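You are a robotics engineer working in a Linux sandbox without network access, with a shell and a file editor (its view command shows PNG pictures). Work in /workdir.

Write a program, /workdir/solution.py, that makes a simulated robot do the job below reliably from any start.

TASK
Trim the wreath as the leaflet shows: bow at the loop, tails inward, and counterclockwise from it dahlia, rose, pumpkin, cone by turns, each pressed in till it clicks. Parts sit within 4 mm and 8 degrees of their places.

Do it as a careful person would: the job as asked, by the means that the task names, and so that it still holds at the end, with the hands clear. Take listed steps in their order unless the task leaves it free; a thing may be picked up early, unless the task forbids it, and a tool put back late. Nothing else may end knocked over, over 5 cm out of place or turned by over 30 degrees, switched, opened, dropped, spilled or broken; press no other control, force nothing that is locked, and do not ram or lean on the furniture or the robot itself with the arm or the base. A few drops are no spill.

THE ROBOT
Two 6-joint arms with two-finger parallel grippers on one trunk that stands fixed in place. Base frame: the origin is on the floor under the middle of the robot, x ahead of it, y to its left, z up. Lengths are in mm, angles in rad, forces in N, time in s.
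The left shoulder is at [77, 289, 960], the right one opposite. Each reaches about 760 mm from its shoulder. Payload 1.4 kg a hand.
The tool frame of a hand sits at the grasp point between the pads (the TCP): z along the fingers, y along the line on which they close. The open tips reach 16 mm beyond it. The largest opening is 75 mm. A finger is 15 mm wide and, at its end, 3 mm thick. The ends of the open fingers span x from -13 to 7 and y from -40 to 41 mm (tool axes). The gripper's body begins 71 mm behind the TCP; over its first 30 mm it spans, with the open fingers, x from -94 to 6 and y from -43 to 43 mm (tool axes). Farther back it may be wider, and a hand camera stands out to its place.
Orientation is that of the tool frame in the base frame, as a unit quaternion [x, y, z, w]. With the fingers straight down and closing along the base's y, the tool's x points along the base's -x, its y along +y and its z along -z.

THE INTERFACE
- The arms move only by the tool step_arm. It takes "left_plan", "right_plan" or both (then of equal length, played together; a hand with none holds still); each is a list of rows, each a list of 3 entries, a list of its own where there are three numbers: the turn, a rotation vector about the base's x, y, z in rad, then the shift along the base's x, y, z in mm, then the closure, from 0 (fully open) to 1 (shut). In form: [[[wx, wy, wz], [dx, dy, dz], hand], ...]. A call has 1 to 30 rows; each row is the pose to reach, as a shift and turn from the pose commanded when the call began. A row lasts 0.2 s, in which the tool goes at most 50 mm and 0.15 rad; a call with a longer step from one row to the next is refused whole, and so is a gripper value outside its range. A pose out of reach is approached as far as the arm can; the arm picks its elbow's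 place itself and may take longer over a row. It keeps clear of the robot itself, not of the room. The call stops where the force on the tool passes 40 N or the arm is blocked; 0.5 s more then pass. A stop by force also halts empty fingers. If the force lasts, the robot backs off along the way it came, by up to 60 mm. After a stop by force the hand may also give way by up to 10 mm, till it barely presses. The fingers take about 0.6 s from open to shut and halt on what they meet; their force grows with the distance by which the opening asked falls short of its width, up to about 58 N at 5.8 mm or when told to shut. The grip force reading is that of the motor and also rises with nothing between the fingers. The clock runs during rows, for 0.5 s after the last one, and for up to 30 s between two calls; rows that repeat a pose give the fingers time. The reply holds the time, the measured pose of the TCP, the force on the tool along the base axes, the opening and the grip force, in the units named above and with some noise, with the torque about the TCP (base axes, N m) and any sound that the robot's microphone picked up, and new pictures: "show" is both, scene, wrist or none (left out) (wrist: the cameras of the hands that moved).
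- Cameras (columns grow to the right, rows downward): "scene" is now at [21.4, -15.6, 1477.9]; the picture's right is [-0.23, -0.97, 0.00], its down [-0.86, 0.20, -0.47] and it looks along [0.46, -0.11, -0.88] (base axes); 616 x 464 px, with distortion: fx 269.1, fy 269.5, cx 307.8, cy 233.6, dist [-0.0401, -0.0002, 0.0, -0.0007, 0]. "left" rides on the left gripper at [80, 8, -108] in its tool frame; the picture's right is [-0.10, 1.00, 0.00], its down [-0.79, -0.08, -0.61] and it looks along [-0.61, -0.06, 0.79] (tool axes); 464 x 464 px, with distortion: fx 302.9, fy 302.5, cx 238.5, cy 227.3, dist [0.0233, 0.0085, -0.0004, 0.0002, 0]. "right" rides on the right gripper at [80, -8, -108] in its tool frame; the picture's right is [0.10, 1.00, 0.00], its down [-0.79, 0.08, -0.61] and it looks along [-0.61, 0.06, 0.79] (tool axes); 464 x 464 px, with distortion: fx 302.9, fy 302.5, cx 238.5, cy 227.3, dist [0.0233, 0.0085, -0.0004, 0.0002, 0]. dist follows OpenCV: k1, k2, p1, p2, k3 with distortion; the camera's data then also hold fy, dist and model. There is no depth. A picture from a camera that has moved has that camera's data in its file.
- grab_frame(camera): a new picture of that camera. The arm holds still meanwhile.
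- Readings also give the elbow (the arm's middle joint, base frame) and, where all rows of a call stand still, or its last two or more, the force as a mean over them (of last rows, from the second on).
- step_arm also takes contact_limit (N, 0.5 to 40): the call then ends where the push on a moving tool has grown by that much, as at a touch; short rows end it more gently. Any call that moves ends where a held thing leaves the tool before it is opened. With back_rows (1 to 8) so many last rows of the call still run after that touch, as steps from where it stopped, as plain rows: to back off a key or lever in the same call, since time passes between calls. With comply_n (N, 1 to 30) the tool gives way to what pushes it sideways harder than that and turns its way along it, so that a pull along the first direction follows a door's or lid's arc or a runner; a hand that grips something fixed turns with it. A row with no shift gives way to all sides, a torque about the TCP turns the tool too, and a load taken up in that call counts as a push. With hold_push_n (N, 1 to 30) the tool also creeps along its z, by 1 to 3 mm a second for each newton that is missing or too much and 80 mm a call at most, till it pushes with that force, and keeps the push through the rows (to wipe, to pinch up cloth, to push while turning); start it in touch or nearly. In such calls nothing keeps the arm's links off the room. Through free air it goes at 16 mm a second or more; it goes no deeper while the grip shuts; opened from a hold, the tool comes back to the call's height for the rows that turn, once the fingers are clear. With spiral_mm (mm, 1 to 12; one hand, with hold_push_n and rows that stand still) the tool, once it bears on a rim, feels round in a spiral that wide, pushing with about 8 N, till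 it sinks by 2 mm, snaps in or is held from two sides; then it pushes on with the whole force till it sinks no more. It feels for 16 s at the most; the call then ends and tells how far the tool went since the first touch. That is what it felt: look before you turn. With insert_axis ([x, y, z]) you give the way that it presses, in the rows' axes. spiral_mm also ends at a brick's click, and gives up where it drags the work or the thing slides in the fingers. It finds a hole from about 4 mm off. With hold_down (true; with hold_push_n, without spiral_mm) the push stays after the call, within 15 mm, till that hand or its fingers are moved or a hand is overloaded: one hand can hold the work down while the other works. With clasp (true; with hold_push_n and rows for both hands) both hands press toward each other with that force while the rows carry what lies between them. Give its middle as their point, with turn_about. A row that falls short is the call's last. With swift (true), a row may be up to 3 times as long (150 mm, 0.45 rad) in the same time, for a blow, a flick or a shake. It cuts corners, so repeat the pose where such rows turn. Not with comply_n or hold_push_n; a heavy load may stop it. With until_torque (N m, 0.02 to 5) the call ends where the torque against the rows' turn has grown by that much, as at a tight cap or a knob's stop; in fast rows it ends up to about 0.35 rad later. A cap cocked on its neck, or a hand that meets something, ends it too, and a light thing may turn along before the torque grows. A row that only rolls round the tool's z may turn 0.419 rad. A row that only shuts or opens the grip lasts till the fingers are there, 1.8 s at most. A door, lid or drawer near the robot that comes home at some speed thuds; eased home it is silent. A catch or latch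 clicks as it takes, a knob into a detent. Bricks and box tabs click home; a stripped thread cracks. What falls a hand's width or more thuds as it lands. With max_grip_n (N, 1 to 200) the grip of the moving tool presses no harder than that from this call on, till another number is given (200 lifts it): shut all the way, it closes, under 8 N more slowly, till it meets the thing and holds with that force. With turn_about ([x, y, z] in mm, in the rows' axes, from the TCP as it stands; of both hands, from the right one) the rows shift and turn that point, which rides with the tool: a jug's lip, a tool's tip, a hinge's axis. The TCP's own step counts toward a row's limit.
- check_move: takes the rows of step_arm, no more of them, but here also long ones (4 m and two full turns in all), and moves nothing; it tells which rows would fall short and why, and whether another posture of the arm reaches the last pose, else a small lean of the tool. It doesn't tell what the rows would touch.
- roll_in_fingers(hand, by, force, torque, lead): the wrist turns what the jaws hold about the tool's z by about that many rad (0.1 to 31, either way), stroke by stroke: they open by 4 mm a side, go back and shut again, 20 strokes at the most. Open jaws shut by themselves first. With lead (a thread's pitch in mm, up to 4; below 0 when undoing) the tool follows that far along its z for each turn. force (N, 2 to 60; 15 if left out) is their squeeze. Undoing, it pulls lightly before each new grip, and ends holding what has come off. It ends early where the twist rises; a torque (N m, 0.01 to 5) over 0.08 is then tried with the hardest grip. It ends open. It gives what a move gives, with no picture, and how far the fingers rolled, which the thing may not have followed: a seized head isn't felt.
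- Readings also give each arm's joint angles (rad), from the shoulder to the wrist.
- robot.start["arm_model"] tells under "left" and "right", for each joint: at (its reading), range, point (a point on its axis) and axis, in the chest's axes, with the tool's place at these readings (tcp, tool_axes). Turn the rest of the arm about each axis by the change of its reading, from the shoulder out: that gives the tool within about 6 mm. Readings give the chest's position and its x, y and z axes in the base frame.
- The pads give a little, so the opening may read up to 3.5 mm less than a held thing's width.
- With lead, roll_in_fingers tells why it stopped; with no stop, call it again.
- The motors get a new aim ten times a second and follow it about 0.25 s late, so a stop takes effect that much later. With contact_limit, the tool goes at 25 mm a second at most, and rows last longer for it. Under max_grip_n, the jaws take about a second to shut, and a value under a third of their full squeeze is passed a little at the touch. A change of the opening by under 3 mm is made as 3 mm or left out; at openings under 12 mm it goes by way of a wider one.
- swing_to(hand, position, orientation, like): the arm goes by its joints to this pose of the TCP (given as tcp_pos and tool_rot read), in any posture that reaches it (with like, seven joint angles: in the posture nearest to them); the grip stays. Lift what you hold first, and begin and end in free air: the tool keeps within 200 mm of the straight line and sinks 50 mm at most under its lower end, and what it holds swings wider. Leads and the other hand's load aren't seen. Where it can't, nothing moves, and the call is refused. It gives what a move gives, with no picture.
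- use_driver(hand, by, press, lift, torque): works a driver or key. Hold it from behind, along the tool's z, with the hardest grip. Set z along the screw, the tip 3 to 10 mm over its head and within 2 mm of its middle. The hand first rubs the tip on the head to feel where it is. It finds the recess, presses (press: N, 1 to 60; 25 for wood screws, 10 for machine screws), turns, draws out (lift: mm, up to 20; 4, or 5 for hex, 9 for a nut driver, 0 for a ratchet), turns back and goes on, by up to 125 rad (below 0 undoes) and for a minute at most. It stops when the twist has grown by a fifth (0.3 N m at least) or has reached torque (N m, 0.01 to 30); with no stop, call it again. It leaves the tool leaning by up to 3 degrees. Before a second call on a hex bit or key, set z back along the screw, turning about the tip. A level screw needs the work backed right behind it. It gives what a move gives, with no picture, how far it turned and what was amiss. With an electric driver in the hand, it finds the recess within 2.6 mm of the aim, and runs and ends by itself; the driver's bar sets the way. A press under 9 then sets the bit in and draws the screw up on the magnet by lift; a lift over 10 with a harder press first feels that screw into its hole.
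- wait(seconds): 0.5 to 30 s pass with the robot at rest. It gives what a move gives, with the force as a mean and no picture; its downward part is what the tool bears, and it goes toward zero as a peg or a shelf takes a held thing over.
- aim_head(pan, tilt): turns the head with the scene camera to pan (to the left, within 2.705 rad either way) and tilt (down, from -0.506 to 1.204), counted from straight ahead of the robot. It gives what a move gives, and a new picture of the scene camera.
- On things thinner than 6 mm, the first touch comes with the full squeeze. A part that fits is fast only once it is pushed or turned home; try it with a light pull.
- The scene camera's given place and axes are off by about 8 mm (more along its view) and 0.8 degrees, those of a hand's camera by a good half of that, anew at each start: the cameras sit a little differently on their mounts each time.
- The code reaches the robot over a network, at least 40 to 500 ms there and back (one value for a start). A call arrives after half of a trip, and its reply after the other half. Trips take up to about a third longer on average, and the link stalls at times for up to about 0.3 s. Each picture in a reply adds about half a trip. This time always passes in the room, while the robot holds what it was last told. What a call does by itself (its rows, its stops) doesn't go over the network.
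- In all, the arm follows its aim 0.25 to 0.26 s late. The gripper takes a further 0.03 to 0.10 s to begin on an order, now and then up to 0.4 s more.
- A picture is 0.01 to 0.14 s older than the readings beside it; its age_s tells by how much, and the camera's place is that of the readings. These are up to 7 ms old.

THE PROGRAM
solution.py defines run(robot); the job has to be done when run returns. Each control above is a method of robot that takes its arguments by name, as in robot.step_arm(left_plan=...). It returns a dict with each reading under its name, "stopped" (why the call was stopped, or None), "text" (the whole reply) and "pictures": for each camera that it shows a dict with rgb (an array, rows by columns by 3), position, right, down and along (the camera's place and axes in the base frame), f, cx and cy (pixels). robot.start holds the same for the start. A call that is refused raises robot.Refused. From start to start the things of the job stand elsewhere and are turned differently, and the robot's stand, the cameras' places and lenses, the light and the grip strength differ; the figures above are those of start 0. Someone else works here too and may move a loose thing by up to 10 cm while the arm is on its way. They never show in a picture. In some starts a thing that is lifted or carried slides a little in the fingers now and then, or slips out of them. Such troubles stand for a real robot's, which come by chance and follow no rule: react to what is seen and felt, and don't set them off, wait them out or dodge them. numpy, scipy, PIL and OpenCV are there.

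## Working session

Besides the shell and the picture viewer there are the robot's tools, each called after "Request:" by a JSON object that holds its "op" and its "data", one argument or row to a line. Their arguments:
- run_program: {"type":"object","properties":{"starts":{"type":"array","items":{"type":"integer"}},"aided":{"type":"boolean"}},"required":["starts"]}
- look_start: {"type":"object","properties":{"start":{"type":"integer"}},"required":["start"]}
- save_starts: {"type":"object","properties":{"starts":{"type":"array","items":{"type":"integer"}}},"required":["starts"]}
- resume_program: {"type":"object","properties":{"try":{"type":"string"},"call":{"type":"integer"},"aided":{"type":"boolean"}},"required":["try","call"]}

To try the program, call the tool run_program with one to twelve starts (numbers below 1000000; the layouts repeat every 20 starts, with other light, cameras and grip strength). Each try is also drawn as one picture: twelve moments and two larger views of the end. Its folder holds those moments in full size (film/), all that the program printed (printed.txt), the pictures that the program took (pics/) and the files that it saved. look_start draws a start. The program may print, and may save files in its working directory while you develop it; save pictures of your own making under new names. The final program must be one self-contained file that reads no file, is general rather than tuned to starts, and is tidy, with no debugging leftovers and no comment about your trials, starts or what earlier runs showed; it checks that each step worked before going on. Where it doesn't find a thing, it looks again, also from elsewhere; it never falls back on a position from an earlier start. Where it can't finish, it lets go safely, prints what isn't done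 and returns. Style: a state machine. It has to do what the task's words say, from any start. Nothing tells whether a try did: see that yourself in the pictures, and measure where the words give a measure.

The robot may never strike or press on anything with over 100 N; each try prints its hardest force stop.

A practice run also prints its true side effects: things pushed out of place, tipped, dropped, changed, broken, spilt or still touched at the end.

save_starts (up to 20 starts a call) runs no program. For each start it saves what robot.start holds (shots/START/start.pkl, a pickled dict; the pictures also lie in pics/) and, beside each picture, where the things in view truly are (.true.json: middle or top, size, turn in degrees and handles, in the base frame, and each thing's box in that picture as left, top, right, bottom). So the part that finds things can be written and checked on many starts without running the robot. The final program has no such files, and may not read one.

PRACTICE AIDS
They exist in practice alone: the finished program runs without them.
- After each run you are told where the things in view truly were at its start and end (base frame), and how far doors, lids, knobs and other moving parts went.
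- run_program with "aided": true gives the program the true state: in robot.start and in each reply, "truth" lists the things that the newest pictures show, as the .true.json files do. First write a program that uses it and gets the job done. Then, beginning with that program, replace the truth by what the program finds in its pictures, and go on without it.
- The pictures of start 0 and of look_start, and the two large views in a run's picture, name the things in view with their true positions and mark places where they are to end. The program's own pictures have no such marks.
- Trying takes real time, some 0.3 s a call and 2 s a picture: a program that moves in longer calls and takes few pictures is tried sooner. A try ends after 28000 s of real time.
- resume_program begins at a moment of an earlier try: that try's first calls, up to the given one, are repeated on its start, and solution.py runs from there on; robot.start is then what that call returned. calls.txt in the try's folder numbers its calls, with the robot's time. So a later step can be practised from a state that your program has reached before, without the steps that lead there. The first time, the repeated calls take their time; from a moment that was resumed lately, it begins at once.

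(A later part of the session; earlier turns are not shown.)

Request:
{"op": "run_program", "data": {
  "starts": [156,158,159,149,155,150,148,147,142,144,145,152],
  "aided": false
}}

```text
start 156: the program ran to its end; ended at 3625 s after 2285 calls; force stops 0; side effects: none; picture: runs/029_start156/film.png
truly, at the start (base frame, mm): wreath ring middle [537.0, 66.0, 749.0], turned -93.0 degrees; dahlia pick middle [456.0, -246.0, 768.0], turned -90.0 degrees; rose pick middle [442.0, 471.0, 764.0], turned 45.0 degrees; pumpkin pick middle [717.0, -150.0, 758.0], turned 97.0 degrees; cone pick middle [302.0, 430.0, 761.0], turned 115.0 degrees; rose pick middle [695.0, 327.0, 764.0], turned 47.0 degrees; pumpkin pick middle [350.0, -357.0, 758.0], turned 130.0 degrees; cone pick middle [375.0, -165.0, 781.0], turned -90.0 degrees; dahlia pick middle [683.0, -266.0, 762.0], turned 94.0 degrees; rose pick middle [538.0, 306.0, 770.0], turned -90.0 degrees; pumpkin pick middle [533.0, 448.0, 758.0], turned -69.0 degrees; dahlia pick middle [376.0, -246.0, 768.0], turned -90.0 degrees; rose pick middle [458.0, 306.0, 770.0], turned -90.0 degrees; pumpkin pick middle [540.0, -395.0, 758.0], turned 102.0 degrees; ribbon bow middle [498.0, -335.0, 760.0], turned 21.0 degrees
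truly, at the end (base frame, mm): wreath ring middle [519.0, 58.0, 749.0], turned -94.0 degrees; dahlia pick middle [359.0, 45.0, 766.0], turned -18.0 degrees; rose pick middle [580.0, 148.0, 768.0], turned -44.0 degrees; pumpkin pick middle [399.0, -42.0, 774.0], turned -165.0 degrees; cone pick middle [595.0, -8.0, 779.0], turned 58.0 degrees; dahlia pick middle [624.0, 125.0, 766.0], turned 97.0 degrees; rose pick middle [430.0, 157.0, 768.0], turned -44.0 degrees; pumpkin pick middle [381.0, 138.0, 774.0], turned 163.0 degrees; cone pick middle [384.0, 88.0, 779.0], turned -35.0 degrees; dahlia pick middle [487.0, -81.0, 766.0], turned 61.0 degrees; rose pick middle [533.0, -55.0, 768.0], turned -129.0 degrees; pumpkin pick middle [555.0, 190.0, 774.0], turned 180.0 degrees; cone pick middle [506.0, 177.0, 779.0], turned -82.0 degrees; dahlia pick middle [459.0, 194.0, 766.0], turned -117.0 degrees; rose pick middle [394.0, 5.0, 768.0], turned -166.0 degrees; pumpkin pick middle [580.0, -57.0, 774.0], turned 180.0 degrees
Setback: the pumpkin has slid in the fingers.
Setback: the cone didn't find its hole.
Setback: the cone didn't find its hole.
Setback: the cone didn't find its hole.
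Setback: the cone didn't find its hole.
Setback: the cone didn't find its hole.
Setback: the bow didn't find its hole.
Setback: the bow didn't find its hole.
17 of 17 parts have clicked home.

start 158: the program ran to its end; ended at 2503 s after 1509 calls; force stops 0; side effects: none; picture: runs/029_start158/film.png
truly, at the start (base frame, mm): wreath ring middle [491.0, 62.0, 749.0], turned -87.0 degrees; dahlia pick middle [406.0, -246.0, 768.0], turned -90.0 degrees; rose pick middle [408.0, 386.0, 770.0], turned -90.0 degrees; pumpkin pick middle [562.0, -107.0, 758.0], turned 44.0 degrees; cone pick middle [254.0, 379.0, 760.0], turned 176.0 degrees; dahlia pick middle [448.0, 466.0, 762.0], turned 84.0 degrees; rose pick middle [661.0, 301.0, 764.0], turned 60.0 degrees; pumpkin pick middle [434.0, -297.0, 762.0], turned 133.0 degrees; cone pick middle [307.0, -337.0, 760.0], turned 60.0 degrees; dahlia pick middle [725.0, -226.0, 762.0], turned 147.0 degrees; pumpkin pick middle [272.0, 321.0, 762.0], turned 123.0 degrees; cone pick middle [562.0, 461.0, 759.0], turned 84.0 degrees; dahlia pick middle [276.0, -252.0, 762.0], turned 157.0 degrees; pumpkin pick middle [669.0, -212.0, 758.0], turned -97.0 degrees; cone pick middle [361.0, -377.0, 760.0], turned -176.0 degrees; ribbon bow middle [622.0, -361.0, 753.0], turned -150.0 degrees
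truly, at the end (base frame, mm): wreath ring middle [479.0, 54.0, 749.0], turned -87.0 degrees; dahlia pick middle [402.0, 185.0, 766.0], turned 15.0 degrees; rose pick middle [360.0, -14.0, 768.0], turned 178.0 degrees; pumpkin pick middle [372.0, -60.0, 774.0], turned -117.0 degrees; cone pick middle [451.0, 171.0, 779.0], turned 140.0 degrees; dahlia pick middle [577.0, 133.0, 766.0], turned -22.0 degrees; rose pick middle [525.0, 151.0, 768.0], turned 21.0 degrees; pumpkin pick middle [498.0, 189.0, 774.0], turned 80.0 degrees; cone pick middle [562.0, -2.0, 779.0], turned -144.0 degrees; dahlia pick middle [320.0, 20.0, 766.0], turned -118.0 degrees; rose pick middle [506.0, -56.0, 768.0], turned -122.0 degrees; pumpkin pick middle [331.0, 117.0, 774.0], turned 7.0 degrees; cone pick middle [341.0, 67.0, 779.0], turned -59.0 degrees; dahlia pick middle [464.0, -87.0, 766.0], turned 63.0 degrees; rose pick middle [378.0, 136.0, 768.0], turned 166.0 degrees; pumpkin pick middle [554.0, -52.0, 774.0], turned 11.0 degrees
17 of 17 parts have clicked home.

start 159: the program ran to its end; ended at 2576 s after 1489 calls; force stops 0; side effects: none; picture: runs/029_start159/film.png
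truly, at the start (base frame, mm): wreath ring middle [481.0, 52.0, 749.0], turned 88.0 degrees; dahlia pick middle [671.0, -253.0, 762.0], turned 163.0 degrees; rose pick middle [408.0, 386.0, 770.0], turned -90.0 degrees; cone pick middle [325.0, 385.0, 781.0], turned -90.0 degrees; dahlia pick middle [655.0, 395.0, 762.0], turned -137.0 degrees; rose pick middle [568.0, 306.0, 770.0], turned -90.0 degrees; pumpkin pick middle [468.0, -403.0, 758.0], turned 81.0 degrees; cone pick middle [325.0, -165.0, 781.0], turned -90.0 degrees; dahlia pick middle [293.0, -394.0, 762.0], turned 92.0 degrees; rose pick middle [488.0, 306.0, 770.0], turned -90.0 degrees; pumpkin pick middle [325.0, 305.0, 776.0], turned -90.0 degrees; cone pick middle [670.0, 269.0, 760.0], turned -42.0 degrees; dahlia pick middle [282.0, -279.0, 762.0], turned -89.0 degrees; rose pick middle [537.0, 470.0, 764.0], turned -130.0 degrees; pumpkin pick middle [638.0, -177.0, 758.0], turned -40.0 degrees; cone pick middle [485.0, -245.0, 781.0], turned -90.0 degrees
truly, at the end (base frame, mm): wreath ring middle [473.0, 53.0, 749.0], turned 89.0 degrees; dahlia pick middle [497.0, 194.0, 766.0], turned -171.0 degrees; rose pick middle [459.0, 167.0, 768.0], turned -88.0 degrees; pumpkin pick middle [444.0, -80.0, 774.0], turned 150.0 degrees; cone pick middle [537.0, 163.0, 779.0], turned -56.0 degrees; dahlia pick middle [633.0, 74.0, 766.0], turned -177.0 degrees; rose pick middle [571.0, -39.0, 768.0], turned -131.0 degrees; pumpkin pick middle [406.0, 165.0, 774.0], turned 177.0 degrees; cone pick middle [393.0, 116.0, 779.0], turned 14.0 degrees; dahlia pick middle [371.0, -19.0, 766.0], turned -87.0 degrees; rose pick middle [420.0, -38.0, 768.0], turned -141.0 degrees; pumpkin pick middle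 [587.0, 160.0, 774.0], turned -70.0 degrees; cone pick middle [609.0, 31.0, 779.0], turned 68.0 degrees; dahlia pick middle [540.0, -82.0, 766.0], turned -139.0 degrees; rose pick middle [599.0, 108.0, 768.0], turned -155.0 degrees; pumpkin pick middle [615.0, -20.0, 774.0], turned 170.0 degrees
Setback: no rose is where one seemed to be.
Setback: no pumpkin is where one seemed to be.
Setback: the bow has slid in the fingers.
17 of 17 parts have clicked home.

start 149: the program ran to its end; ended at 2726 s after 1352 calls; force stops 0; side effects: none; picture: runs/029_start149/film.png
truly, at the start (base frame, mm): wreath ring middle [508.0, -20.0, 749.0], turned -92.0 degrees; dahlia pick middle [456.0, -346.0, 768.0], turned -90.0 degrees; rose pick middle [329.0, 198.0, 764.0], turned -11.0 degrees; cone pick middle [375.0, 285.0, 781.0], turned -90.0 degrees; dahlia pick middle [536.0, 284.0, 768.0], turned -90.0 degrees; rose pick middle [618.0, 206.0, 770.0], turned -90.0 degrees; pumpkin pick middle [516.0, -222.0, 759.0], turned -108.0 degrees; cone pick middle [387.0, -459.0, 760.0], turned 165.0 degrees; rose pick middle [445.0, 362.0, 764.0], turned 35.0 degrees; pumpkin pick middle [376.0, 366.0, 758.0], turned 58.0 degrees; cone pick middle [615.0, 285.0, 781.0], turned -90.0 degrees; dahlia pick middle [321.0, -350.0, 762.0], turned 82.0 degrees; rose pick middle [752.0, 221.0, 764.0], turned -97.0 degrees; pumpkin pick middle [690.0, -205.0, 758.0], turned 76.0 degrees; cone pick middle [536.0, -387.0, 768.0], turned 54.0 degrees; ribbon bow middle [580.0, -490.0, 760.0], turned -164.0 degrees
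truly, at the end (base frame, mm): wreath ring middle [503.0, -18.0, 749.0], turned -92.0 degrees; dahlia pick middle [439.0, 119.0, 766.0], turned 18.0 degrees; rose pick middle [413.0, 75.0, 768.0], turned -143.0 degrees; pumpkin pick middle [362.0, 59.0, 774.0], turned -176.0 degrees; cone pick middle [486.0, 101.0, 779.0], turned -144.0 degrees; dahlia pick middle [607.0, 50.0, 766.0], turned -154.0 degrees; rose pick middle [520.0, -131.0, 768.0], turned -132.0 degrees; pumpkin pick middle [568.0, -130.0, 774.0], turned 154.0 degrees; cone pick middle [437.0, -125.0, 779.0], turned 99.0 degrees; dahlia pick middle [343.0, -34.0, 766.0], turned 15.0 degrees; rose pick middle [560.0, 75.0, 768.0], turned -18.0 degrees; pumpkin pick middle [535.0, 115.0, 774.0], turned 76.0 degrees; cone pick middle [367.0, 8.0, 779.0], turned 169.0 degrees; dahlia pick middle [474.0, -159.0, 766.0], turned 151.0 degrees; rose pick middle [381.0, -72.0, 768.0], turned -132.0 degrees; pumpkin pick middle [386.0, -121.0, 774.0], turned 24.0 degrees
17 of 17 parts have clicked home.

start 155: the program ran to its end; ended at 2949 s after 1506 calls; force stops 0; side effects: none; picture: runs/029_start155/film.png
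truly, at the start (base frame, mm): wreath ring middle [495.0, 36.0, 749.0], turned -93.0 degrees; dahlia pick middle [406.0, -296.0, 768.0], turned -90.0 degrees; rose pick middle [419.0, 390.0, 764.0], turned 154.0 degrees; pumpkin pick middle [485.0, -215.0, 776.0], turned -90.0 degrees; cone pick middle [286.0, 367.0, 759.0], turned -75.0 degrees; dahlia pick middle [560.0, 417.0, 762.0], turned -171.0 degrees; rose pick middle [632.0, 328.0, 764.0], turned 179.0 degrees; pumpkin pick middle [578.0, -157.0, 762.0], turned 35.0 degrees; cone pick middle [260.0, -254.0, 760.0], turned 176.0 degrees; dahlia pick middle [623.0, -283.0, 762.0], turned 33.0 degrees; rose pick middle [488.0, 256.0, 770.0], turned -90.0 degrees; pumpkin pick middle [252.0, 299.0, 762.0], turned 173.0 degrees; cone pick middle [705.0, 337.0, 759.0], turned 114.0 degrees; dahlia pick middle [322.0, -422.0, 762.0], turned 92.0 degrees; rose pick middle [408.0, 256.0, 770.0], turned -90.0 degrees; pumpkin pick middle [589.0, -341.0, 758.0], turned 70.0 degrees
truly, at the end (base frame, mm): wreath ring middle [489.0, 34.0, 749.0], turned -93.0 degrees; dahlia pick middle [427.0, 170.0, 766.0], turned -92.0 degrees; rose pick middle [394.0, 127.0, 768.0], turned 108.0 degrees; pumpkin pick middle [371.0, -68.0, 774.0], turned -71.0 degrees; cone pick middle [566.0, -30.0, 779.0], turned 107.0 degrees; dahlia pick middle [592.0, 101.0, 766.0], turned -176.0 degrees; rose pick middle [548.0, 120.0, 768.0], turned 159.0 degrees; pumpkin pick middle [522.0, 167.0, 774.0], turned -64.0 degrees; cone pick middle [353.0, 62.0, 779.0], turned -153.0 degrees; dahlia pick middle [326.0, 20.0, 766.0], turned 85.0 degrees; rose pick middle [504.0, -79.0, 768.0], turned -132.0 degrees; pumpkin pick middle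 [349.0, 112.0, 774.0], turned -134.0 degrees; cone pick middle [473.0, 153.0, 779.0], turned 40.0 degrees; dahlia pick middle [458.0, -107.0, 766.0], turned -172.0 degrees; rose pick middle [363.0, -21.0, 768.0], turned 168.0 degrees; pumpkin pick middle [552.0, -79.0, 774.0], turned 42.0 degrees
Setback: no rose is where one seemed to be.
Setback: the pumpkin didn't find its hole.
17 of 17 parts have clicked home.

start 150: the program ran to its end; ended at 2623 s after 1556 calls; force stops 0; side effects: none; picture: runs/029_start150/film.png
truly, at the start (base frame, mm): wreath ring middle [506.0, -42.0, 749.0], turned -88.0 degrees; rose pick middle [322.0, 365.0, 764.0], turned -105.0 degrees; pumpkin pick middle [461.0, -464.0, 758.0], turned -178.0 degrees; cone pick middle [401.0, 374.0, 759.0], turned 113.0 degrees; dahlia pick middle [555.0, 333.0, 753.0], turned -51.0 degrees; rose pick middle [336.0, 278.0, 764.0], turned -111.0 degrees; pumpkin pick middle [455.0, -265.0, 776.0], turned -90.0 degrees; cone pick middle [375.0, -265.0, 781.0], turned -90.0 degrees; dahlia pick middle [383.0, -458.0, 762.0], turned -130.0 degrees; rose pick middle [538.0, 206.0, 770.0], turned -90.0 degrees; pumpkin pick middle [321.0, 198.0, 762.0], turned 122.0 degrees; cone pick middle [615.0, 285.0, 781.0], turned -90.0 degrees; dahlia pick middle [329.0, -355.0, 762.0], turned 1.0 degrees; rose pick middle [710.0, 293.0, 764.0], turned 159.0 degrees; pumpkin pick middle [656.0, -452.0, 758.0], turned -127.0 degrees; cone pick middle [557.0, -394.0, 759.0], turned -83.0 degrees
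truly, at the end (base frame, mm): wreath ring middle [493.0, -45.0, 749.0], turned -87.0 degrees; dahlia pick middle [589.0, 32.0, 766.0], turned 180.0 degrees; rose pick middle [542.0, 46.0, 768.0], turned 149.0 degrees; pumpkin pick middle [346.0, 18.0, 774.0], turned -167.0 degrees; cone pick middle [577.0, -102.0, 779.0], turned 77.0 degrees; dahlia pick middle [416.0, 82.0, 766.0], turned -129.0 degrees; rose pick middle [391.0, 36.0, 768.0], turned 148.0 degrees; pumpkin pick middle [568.0, -152.0, 774.0], turned -85.0 degrees; cone pick middle [437.0, -159.0, 779.0], turned -66.0 degrees; dahlia pick middle [336.0, -78.0, 766.0], turned -22.0 degrees; rose pick middle [376.0, -113.0, 768.0], turned -160.0 degrees; pumpkin pick middle [513.0, 90.0, 774.0], turned -123.0 degrees; cone pick middle [355.0, -32.0, 779.0], turned 173.0 degrees; dahlia pick middle [479.0, -187.0, 766.0], turned 6.0 degrees; rose pick middle [517.0, -153.0, 768.0], turned -26.0 degrees; pumpkin pick middle [386.0, -159.0, 774.0], turned 34.0 degrees
Setback: the fingers missed the rose.
Setback: no rose is where one seemed to be.
Setback: the bow didn't find its hole.
17 of 17 parts have clicked home.

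start 148: the program ran to its end; ended at 2446 s after 1496 calls; force stops 0; side effects: none; picture: runs/029_start148/film.png
truly, at the start (base frame, mm): wreath ring middle [498.0, -66.0, 749.0], turned -87.0 degrees; dahlia pick middle [274.0, -294.0, 762.0], turned -12.0 degrees; rose pick middle [437.0, 309.0, 764.0], turned 147.0 degrees; pumpkin pick middle [485.0, -315.0, 776.0], turned -90.0 degrees; cone pick middle [305.0, 302.0, 759.0], turned 71.0 degrees; dahlia pick middle [571.0, 278.0, 753.0], turned -75.0 degrees; rose pick middle [644.0, 179.0, 764.0], turned 54.0 degrees; pumpkin pick middle [405.0, -315.0, 776.0], turned -90.0 degrees; cone pick middle [365.0, -484.0, 760.0], turned 23.0 degrees; dahlia pick middle [485.0, -442.0, 754.0], turned 81.0 degrees; rose pick middle [488.0, 156.0, 770.0], turned -90.0 degrees; pumpkin pick middle [325.0, 155.0, 776.0], turned -90.0 degrees; cone pick middle [709.0, 228.0, 760.0], turned -96.0 degrees; dahlia pick middle [276.0, -393.0, 762.0], turned -40.0 degrees; rose pick middle [408.0, 156.0, 770.0], turned -90.0 degrees; pumpkin pick middle [602.0, -260.0, 762.0], turned 114.0 degrees
truly, at the end (base frame, mm): wreath ring middle [492.0, -63.0, 749.0], turned -87.0 degrees; dahlia pick middle [477.0, -205.0, 766.0], turned 59.0 degrees; rose pick middle [389.0, 24.0, 768.0], turned -19.0 degrees; pumpkin pick middle [385.0, -177.0, 774.0], turned -5.0 degrees; cone pick middle [354.0, -50.0, 779.0], turned 71.0 degrees; dahlia pick middle [414.0, 64.0, 766.0], turned -127.0 degrees; rose pick middle [537.0, 32.0, 768.0], turned 44.0 degrees; pumpkin pick middle [566.0, -169.0, 774.0], turned -89.0 degrees; cone pick middle [436.0, -177.0, 779.0], turned 71.0 degrees;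 dahlia pick middle [588.0, 14.0, 766.0], turned -160.0 degrees; rose pick middle [519.0, -174.0, 768.0], turned -134.0 degrees; pumpkin pick middle [510.0, 72.0, 774.0], turned -65.0 degrees; cone pick middle [463.0, 53.0, 779.0], turned -106.0 degrees; dahlia pick middle [334.0, -98.0, 766.0], turned -93.0 degrees; rose pick middle [373.0, -131.0, 768.0], turned -175.0 degrees; pumpkin pick middle [344.0, -1.0, 774.0], turned -149.0 degrees
Setback: the rose is no longer there.
17 of 17 parts have clicked home.

start 147: the program ran to its end; ended at 2832 s after 1422 calls; force stops 0; side effects: none; picture: runs/029_start147/film.png
truly, at the start (base frame, mm): wreath ring middle [508.0, 75.0, 749.0], turned -90.0 degrees; dahlia pick middle [486.0, -315.0, 754.0], turned -126.0 degrees; rose pick middle [496.0, 464.0, 764.0], turned 158.0 degrees; pumpkin pick middle [510.0, -114.0, 758.0], turned 20.0 degrees; cone pick middle [357.0, 449.0, 761.0], turned 153.0 degrees; dahlia pick middle [707.0, 362.0, 762.0], turned 65.0 degrees; pumpkin pick middle [430.0, -321.0, 758.0], turned 54.0 degrees; cone pick middle [375.0, -165.0, 781.0], turned -90.0 degrees; dahlia pick middle [616.0, -246.0, 768.0], turned -90.0 degrees; rose pick middle [538.0, 306.0, 770.0], turned -90.0 degrees; pumpkin pick middle [375.0, 305.0, 776.0], turned -90.0 degrees; dahlia pick middle [376.0, -246.0, 768.0], turned -90.0 degrees; rose pick middle [458.0, 306.0, 770.0], turned -90.0 degrees; pumpkin pick middle [756.0, -313.0, 758.0], turned -47.0 degrees; cone pick middle [744.0, -201.0, 762.0], turned -157.0 degrees; ribbon bow middle [604.0, -351.0, 759.0], turned -82.0 degrees
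truly, at the end (base frame, mm): wreath ring middle [494.0, 70.0, 749.0], turned -89.0 degrees; dahlia pick middle [473.0, -74.0, 766.0], turned -165.0 degrees; rose pick middle [394.0, 155.0, 768.0], turned 143.0 degrees; pumpkin pick middle [383.0, -41.0, 774.0], turned 47.0 degrees; cone pick middle [356.0, 87.0, 779.0], turned -137.0 degrees; dahlia pick middle [593.0, 146.0, 766.0], turned 63.0 degrees; rose pick middle [546.0, 159.0, 768.0], turned 161.0 degrees; pumpkin pick middle [564.0, -39.0, 774.0], turned 162.0 degrees; cone pick middle [434.0, -42.0, 779.0], turned -80.0 degrees; dahlia pick middle [335.0, 43.0, 766.0], turned 1.0 degrees; rose pick middle [374.0, 6.0, 768.0], turned -161.0 degrees; pumpkin pick middle [517.0, 204.0, 774.0], turned 155.0 degrees; cone pick middle [469.0, 187.0, 779.0], turned -80.0 degrees; dahlia pick middle [421.0, 200.0, 766.0], turned -123.0 degrees; rose pick middle [517.0, -42.0, 768.0], turned -128.0 degrees; pumpkin pick middle [348.0, 138.0, 774.0], turned 159.0 degrees
17 of 17 parts have clicked home.

start 142: the program ran to its end; ended at 2450 s after 1420 calls; force stops 0; side effects: none; picture: runs/029_start142/film.png
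truly, at the start (base frame, mm): wreath ring middle [440.0, 11.0, 749.0], turned -96.0 degrees; dahlia pick middle [254.0, -413.0, 762.0], turned 8.0 degrees; rose pick middle [354.0, 388.0, 764.0], turned 46.0 degrees; pumpkin pick middle [464.0, -453.0, 758.0], turned 165.0 degrees; cone pick middle [239.0, 381.0, 762.0], turned -172.0 degrees; dahlia pick middle [436.0, 334.0, 768.0], turned -90.0 degrees; rose pick middle [504.0, 383.0, 764.0], turned 147.0 degrees; pumpkin pick middle [355.0, -215.0, 776.0], turned -90.0 degrees; cone pick middle [401.0, -466.0, 760.0], turned -31.0 degrees; dahlia pick middle [516.0, -296.0, 768.0], turned -90.0 degrees; rose pick middle [593.0, 255.0, 764.0], turned -43.0 degrees; pumpkin pick middle [275.0, 255.0, 776.0], turned -90.0 degrees; cone pick middle [561.0, 356.0, 760.0], turned 147.0 degrees; dahlia pick middle [267.0, -336.0, 762.0], turned -72.0 degrees; rose pick middle [358.0, 256.0, 770.0], turned -90.0 degrees; pumpkin pick middle [601.0, -262.0, 758.0], turned -98.0 degrees
truly, at the end (base frame, mm): wreath ring middle [436.0, 10.0, 749.0], turned -96.0 degrees; dahlia pick middle [273.0, 1.0, 766.0], turned -159.0 degrees; rose pick middle [501.0, 98.0, 768.0], turned -73.0 degrees; pumpkin pick middle [300.0, 95.0, 774.0], turned -125.0 degrees; cone pick middle [510.0, -59.0, 779.0], turned -35.0 degrees; dahlia pick middle [380.0, 148.0, 766.0], turned -120.0 degrees; rose pick middle [349.0, 112.0, 768.0], turned -40.0 degrees; pumpkin pick middle [313.0, -86.0, 774.0], turned -74.0 degrees; cone pick middle [426.0, 129.0, 779.0], turned -88.0 degrees; dahlia pick middle [545.0, 72.0, 766.0], turned -44.0 degrees; rose pick middle [445.0, -101.0, 768.0], turned -80.0 degrees; pumpkin pick middle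 [476.0, 141.0, 774.0], turned -63.0 degrees; cone pick middle [302.0, 44.0, 779.0], turned 115.0 degrees; dahlia pick middle [401.0, -130.0, 766.0], turned -73.0 degrees; rose pick middle [309.0, -38.0, 768.0], turned -171.0 degrees; pumpkin pick middle [493.0, -107.0, 774.0], turned 107.0 degrees
17 of 17 parts have clicked home.

start 144: the program ran to its end; ended at 2516 s after 1506 calls; force stops 0; side effects: none; picture: runs/029_start144/film.png
truly, at the start (base frame, mm): wreath ring middle [482.0, -26.0, 749.0], turned -82.0 degrees; rose pick middle [292.0, 362.0, 764.0], turned 111.0 degrees; pumpkin pick middle [275.0, -400.0, 758.0], turned 14.0 degrees; cone pick middle [482.0, 367.0, 760.0], turned 21.0 degrees; dahlia pick middle [486.0, 284.0, 768.0], turned -90.0 degrees; rose pick middle [581.0, 359.0, 764.0], turned -24.0 degrees; pumpkin pick middle [405.0, -265.0, 776.0], turned -90.0 degrees; cone pick middle [352.0, -415.0, 760.0], turned -111.0 degrees; dahlia pick middle [566.0, -346.0, 768.0], turned -90.0 degrees; rose pick middle [642.0, 252.0, 764.0], turned -29.0 degrees; pumpkin pick middle [325.0, 205.0, 776.0], turned -90.0 degrees; cone pick middle [565.0, 285.0, 781.0], turned -90.0 degrees; dahlia pick middle [375.0, -466.0, 762.0], turned 180.0 degrees; rose pick middle [408.0, 206.0, 770.0], turned -90.0 degrees; pumpkin pick middle [642.0, -321.0, 758.0], turned 109.0 degrees; cone pick middle [485.0, -345.0, 781.0], turned -90.0 degrees
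truly, at the end (base frame, mm): wreath ring middle [473.0, -28.0, 749.0], turned -80.0 degrees; dahlia pick middle [561.0, 63.0, 766.0], turned -20.0 degrees; rose pick middle [365.0, 45.0, 768.0], turned -90.0 degrees; pumpkin pick middle [319.0, 16.0, 774.0], turned -156.0 degrees; cone pick middle [431.0, 84.0, 779.0], turned -121.0 degrees; dahlia pick middle [382.0, 90.0, 766.0], turned -75.0 degrees; rose pick middle [513.0, 73.0, 768.0], turned -86.0 degrees; pumpkin pick middle [561.0, -124.0, 774.0], turned -157.0 degrees; cone pick middle [563.0, -74.0, 779.0], turned -19.0 degrees; dahlia pick middle [320.0, -82.0, 766.0], turned -133.0 degrees; rose pick middle [365.0, -105.0, 768.0], turned -68.0 degrees; pumpkin pick middle [476.0, 109.0, 774.0], turned -57.0 degrees; cone pick middle [335.0, -32.0, 779.0], turned -151.0 degrees; dahlia pick middle [477.0, -173.0, 766.0], turned -112.0 degrees; rose pick middle [509.0, -131.0, 768.0], turned 1.0 degrees; pumpkin pick middle [382.0, -154.0, 774.0], turned -177.0 degrees
Setback: no rose is where one seemed to be.
Setback: the cone didn't find its hole.
17 of 17 parts have clicked home.

start 145: the program ran to its end; ended at 2702 s after 1426 calls; force stops 0; side effects: none; picture: runs/029_start145/film.png
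truly, at the start (base frame, mm): wreath ring middle [481.0, 20.0, 749.0], turned -90.0 degrees; dahlia pick middle [330.0, -332.0, 762.0], turned 114.0 degrees; rose pick middle [408.0, 336.0, 770.0], turned -90.0 degrees; pumpkin pick middle [746.0, -294.0, 758.0], turned 14.0 degrees; cone pick middle [272.0, 341.0, 762.0], turned -88.0 degrees; dahlia pick middle [360.0, 414.0, 762.0], turned -88.0 degrees; rose pick middle [615.0, 243.0, 764.0], turned 132.0 degrees; pumpkin pick middle [465.0, -444.0, 758.0], turned 98.0 degrees; cone pick middle [325.0, -215.0, 781.0], turned -90.0 degrees; dahlia pick middle [566.0, -296.0, 768.0], turned -90.0 degrees; rose pick middle [488.0, 256.0, 770.0], turned -90.0 degrees; pumpkin pick middle [271.0, 236.0, 762.0], turned -145.0 degrees; cone pick middle [687.0, 376.0, 759.0], turned 28.0 degrees; dahlia pick middle [358.0, -419.0, 762.0], turned 140.0 degrees; rose pick middle [583.0, 422.0, 764.0], turned -22.0 degrees; pumpkin pick middle [420.0, -416.0, 759.0], turned -125.0 degrees
truly, at the end (base frame, mm): wreath ring middle [477.0, 16.0, 749.0], turned -90.0 degrees; dahlia pick middle [318.0, -9.0, 766.0], turned -61.0 degrees; rose pick middle [498.0, -97.0, 768.0], turned -149.0 degrees; pumpkin pick middle [333.0, 87.0, 774.0], turned 165.0 degrees; cone pick middle [340.0, 36.0, 779.0], turned 156.0 degrees; dahlia pick middle [405.0, 149.0, 766.0], turned 127.0 degrees; rose pick middle [529.0, 105.0, 768.0], turned 122.0 degrees; pumpkin pick middle [546.0, -94.0, 774.0], turned 178.0 degrees; cone pick middle [557.0, -45.0, 779.0], turned -128.0 degrees; dahlia pick middle [579.0, 90.0, 766.0], turned -25.0 degrees; rose pick middle [379.0, 103.0, 768.0], turned 138.0 degrees; pumpkin pick middle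 [503.0, 150.0, 774.0], turned 161.0 degrees; cone pick middle [415.0, -95.0, 779.0], turned -143.0 degrees; dahlia pick middle [454.0, -127.0, 766.0], turned 177.0 degrees; rose pick middle [357.0, -41.0, 768.0], turned -89.0 degrees; pumpkin pick middle [365.0, -92.0, 774.0], turned -159.0 degrees
Setback: the rose is no longer there.
Setback: no rose is where one seemed to be.
17 of 17 parts have clicked home.

start 152: the program ran to its end; ended at 2174 s after 1367 calls; force stops 0; side effects: none; picture: runs/029_start152/film.png
truly, at the start (base frame, mm): wreath ring middle [431.0, 70.0, 749.0], turned -89.0 degrees; dahlia pick middle [356.0, -246.0, 768.0], turned -90.0 degrees; rose pick middle [486.0, 458.0, 764.0], turned -69.0 degrees; cone pick middle [246.0, 431.0, 762.0], turned -152.0 degrees; dahlia pick middle [355.0, 306.0, 768.0], turned 45.0 degrees; rose pick middle [518.0, 306.0, 770.0], turned -90.0 degrees; pumpkin pick middle [629.0, -202.0, 758.0], turned -32.0 degrees; cone pick middle [275.0, -165.0, 781.0], turned -90.0 degrees; rose pick middle [438.0, 306.0, 770.0], turned -90.0 degrees; pumpkin pick middle [275.0, 305.0, 776.0], turned -90.0 degrees; cone pick middle [605.0, 276.0, 760.0], turned -69.0 degrees; dahlia pick middle [543.0, -372.0, 762.0], turned -67.0 degrees; rose pick middle [672.0, 417.0, 764.0], turned 47.0 degrees; pumpkin pick middle [482.0, -421.0, 758.0], turned -36.0 degrees; cone pick middle [264.0, -351.0, 759.0], turned 73.0 degrees; ribbon bow middle [435.0, -324.0, 767.0], turned -180.0 degrees
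truly, at the end (base frame, mm): wreath ring middle [425.0, 68.0, 749.0], turned -89.0 degrees; dahlia pick middle [353.0, 198.0, 766.0], turned -104.0 degrees; rose pick middle [480.0, 158.0, 768.0], turned -149.0 degrees; pumpkin pick middle [495.0, -42.0, 774.0], turned -116.0 degrees; cone pick middle [506.0, 8.0, 779.0], turned -47.0 degrees; dahlia pick middle [524.0, 143.0, 766.0], turned 53.0 degrees; rose pick middle [304.0, 5.0, 768.0], turned -179.0 degrees; pumpkin pick middle [313.0, -42.0, 774.0], turned -101.0 degrees; cone pick middle [364.0, -44.0, 779.0], turned 137.0 degrees; dahlia pick middle [264.0, 43.0, 766.0], turned 38.0 degrees; rose pick middle [447.0, -45.0, 768.0], turned -145.0 degrees; pumpkin pick middle [449.0, 202.0, 774.0], turned -69.0 degrees; cone pick middle [401.0, 185.0, 779.0], turned 149.0 degrees; dahlia pick middle [405.0, -74.0, 766.0], turned 1.0 degrees; rose pick middle [329.0, 159.0, 768.0], turned -69.0 degrees; pumpkin pick middle [280.0, 136.0, 774.0], turned 124.0 degrees
17 of 17 parts have clicked home.
```

```bash
cd /workdir && cat > tmp/end029.txt <<'E'
156|537 66|519 58 -94|d 359 45 766;r 580 148 768;p 399 -42 774;c 595 -8 779;d 624 125 766;r 430 157 768;p 381 138 774;c 384 88 779;d 487 -81 766;r 533 -55 768;p 555 190 774;c 506 177 779;d 459 194 766;r 394 5 768;p 580 -57 774
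158|491 62|479 54 -87|d 402 185 766;r 360 -14 768;p 372 -60 774;c 451 171 779;d 577 133 766;r 525 151 768;p 498 189 774;c 562 -2 779;d 320 20 766;r 506 -56 768;p 331 117 774;c 341 67 779;d 464 -87 766;r 378 136 768;p 554 -52 774
159|481 52|473 53 89|d 497 194 766;r 459 167 768;p 444 -80 774;c 537 163 779;d 633 74 766;r 571 -39 768;p 406 165 774;c 393 116 779;d 371 -19 766;r 420 -38 768;p 587 160 774;c 609 31 779;d 540 -82 766;r 599 108 768;p 615 -20 774
149|508 -20|503 -18 -92|d 439 119 766;r 413 75 768;p 362 59 774;c 486 101 779;d 607 50 766;r 520 -131 768;p 568 -130 774;c 437 -125 779;d 343 -34 766;r 560 75 768;p 535 115 774;c 367 8 779;d 474 -159 766;r 381 -72 768;p 386 -121 774
155|495 36|489 34 -93|d 427 170 766;r 394 127 768;p 371 -68 774;c 566 -30 779;d 592 101 766;r 548 120 768;p 522 167 774;c 353 62 779;d 326 20 766;r 504 -79 768;p 349 112 774;c 473 153 779;d 458 -107 766;r 363 -21 768;p 552 -79 774
150|506 -42|493 -45 -87|d 589 32 766;r 542 46 768;p 346 18 774;c 577 -102 779;d 416 82 766;r 391 36 768;p 568 -152 774;c 437 -159 779;d 336 -78 766;r 376 -113 768;p 513 90 774;c 355 -32 779;d 479 -187 766;r 517 -153 768;p 386 -159 774
148|498 -66|492 -63 -87|d 477 -205 766;r 389 24 768;p 385 -177 774;c 354 -50 779;d 414 64 766;r 537 32 768;p 566 -169 774;c 436 -177 779;d 588 14 766;r 519 -174 768;p 510 72 774;c 463 53 779;d 334 -98 766;r 373 -131 768;p 344 -1 774
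147|508 75|494 70 -89|d 473 -74 766;r 394 155 768;p 383 -41 774;c 356 87 779;d 593 146 766;r 546 159 768;p 564 -39 774;c 434 -42 779;d 335 43 766;r 374 6 768;p 517 204 774;c 469 187 779;d 421 200 766;r 517 -42 768;p 348 138 774
142|440 11|436 10 -96|d 273 1 766;r 501 98 768;p 300 95 774;c 510 -59 779;d 380 148 766;r 349 112 768;p 313 -86 774;c 426 129 779;d 545 72 766;r 445 -101 768;p 476 141 774;c 302 44 779;d 401 -130 766;r 309 -38 768;p 493 -107 774
144|482 -26|473 -28 -80|d 561 63 766;r 365 45 768;p 319 16 774;c 431 84 779;d 382 90 766;r 513 73 768;p 561 -124 774;c 563 -74 779;d 320 -82 766;r 365 -105 768;p 476 109 774;c 335 -32 779;d 477 -173 766;r 509 -131 768;p 382 -154 774
145|481 20|477 16 -90|d 318 -9 766;r 498 -97 768;p 333 87 774;c 340 36 779;d 405 149 766;r 529 105 768;p 546 -94 774;c 557 -45 779;d 579 90 766;r 379 103 768;p 503 150 774;c 415 -95 779;d 454 -127 766;r 357 -41 768;p 365 -92 774
152|431 70|425 68 -89|d 353 198 766;r 480 158 768;p 495 -42 774;c 506 8 779;d 524 143 766;r 304 5 768;p 313 -42 774;c 364 -44 779;d 264 43 766;r 447 -45 768;p 449 202 774;c 401 185 779;d 405 -74 766;r 329 159 768;p 280 136 774
E
python3 tmp/check.py 029; for d in runs/029_*; do echo $d snaps $(grep -c -i "snap" $d/calls.txt) thuds $(grep -c -i "thud" $d/calls.txt); done; head -5 runs/029_start156/calls.txt | cut -c1-200
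```

```text
156 True worst xy {'d': 1.7, 'r': 3.5, 'p': 0.6, 'c': 0.4} ring moved 20 | px rest 1.5 | bow turn 0.6 deg, off 2.9 mm
158 True worst xy {'d': 1.6, 'r': 3.6, 'p': 0.7, 'c': 0.6} ring moved 14 | px rest 1.0 | bow turn -0.4 deg, off 1.3 mm
159 True worst xy {'d': 1.2, 'r': 3.4, 'p': 0.7, 'c': 0.7} ring moved 8 | px rest 1.5 | bow turn -0.6 deg, off 2.2 mm
149 True worst xy {'d': 1.7, 'r': 3.7, 'p': 1.0, 'c': 0.8} ring moved 5 | px rest 1.1 | bow turn -0.1 deg, off 0.3 mm
155 True worst xy {'d': 1.7, 'r': 3.5, 'p': 0.8, 'c': 1.0} ring moved 6 | px rest 1.2 | bow turn -0.3 deg, off 0.8 mm
150 True worst xy {'d': 1.8, 'r': 3.7, 'p': 0.6, 'c': 0.6} ring moved 13 | px rest 1.3 | bow turn 0.6 deg, off 1.0 mm
148 True worst xy {'d': 1.8, 'r': 3.4, 'p': 0.8, 'c': 0.8} ring moved 7 | px rest 1.2 | bow turn -0.8 deg, off 2.0 mm
147 True worst xy {'d': 1.9, 'r': 3.6, 'p': 0.6, 'c': 0.4} ring moved 15 | px rest 1.1 | bow turn -2.5 deg, off 2.8 mm
142 True worst xy {'d': 1.4, 'r': 3.5, 'p': 0.7, 'c': 0.4} ring moved 4 | px rest 1.3 | bow turn 0.3 deg, off 0.5 mm
144 True worst xy {'d': 1.5, 'r': 4.3, 'p': 0.6, 'c': 0.7} ring moved 9 | px rest 1.1 | bow turn -0.2 deg, off 1.3 mm
145 True worst xy {'d': 1.6, 'r': 3.5, 'p': 0.7, 'c': 0.6} ring moved 6 | px rest 1.1 | bow turn 0.1 deg, off 0.7 mm
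152 True worst xy {'d': 1.9, 'r': 3.7, 'p': 0.4, 'c': 0.4} ring moved 6 | px rest 1.1 | bow turn -0.1 deg, off 0.2 mm
runs/029_start142 snaps 0 thuds 0
runs/029_start144 snaps 0 thuds 0
runs/029_start145 snaps 0 thuds 0
runs/029_start147 snaps 0 thuds 0
runs/029_start148 snaps 0 thuds 0
runs/029_start149 snaps 0 thuds 0
runs/029_start150 snaps 0 thuds 0
runs/029_start152 snaps 0 thuds 0
runs/029_start155 snaps 0 thuds 0
runs/029_start156 snaps 0 thuds 0
runs/029_start158 snaps 0 thuds 0
runs/029_start159 snaps 0 thuds 0
1 3.4 s step_arm
2 4.4 s step_arm
3 8.1 s step_arm
4 9.1 s step_arm
5 10.2 s aim_head
```

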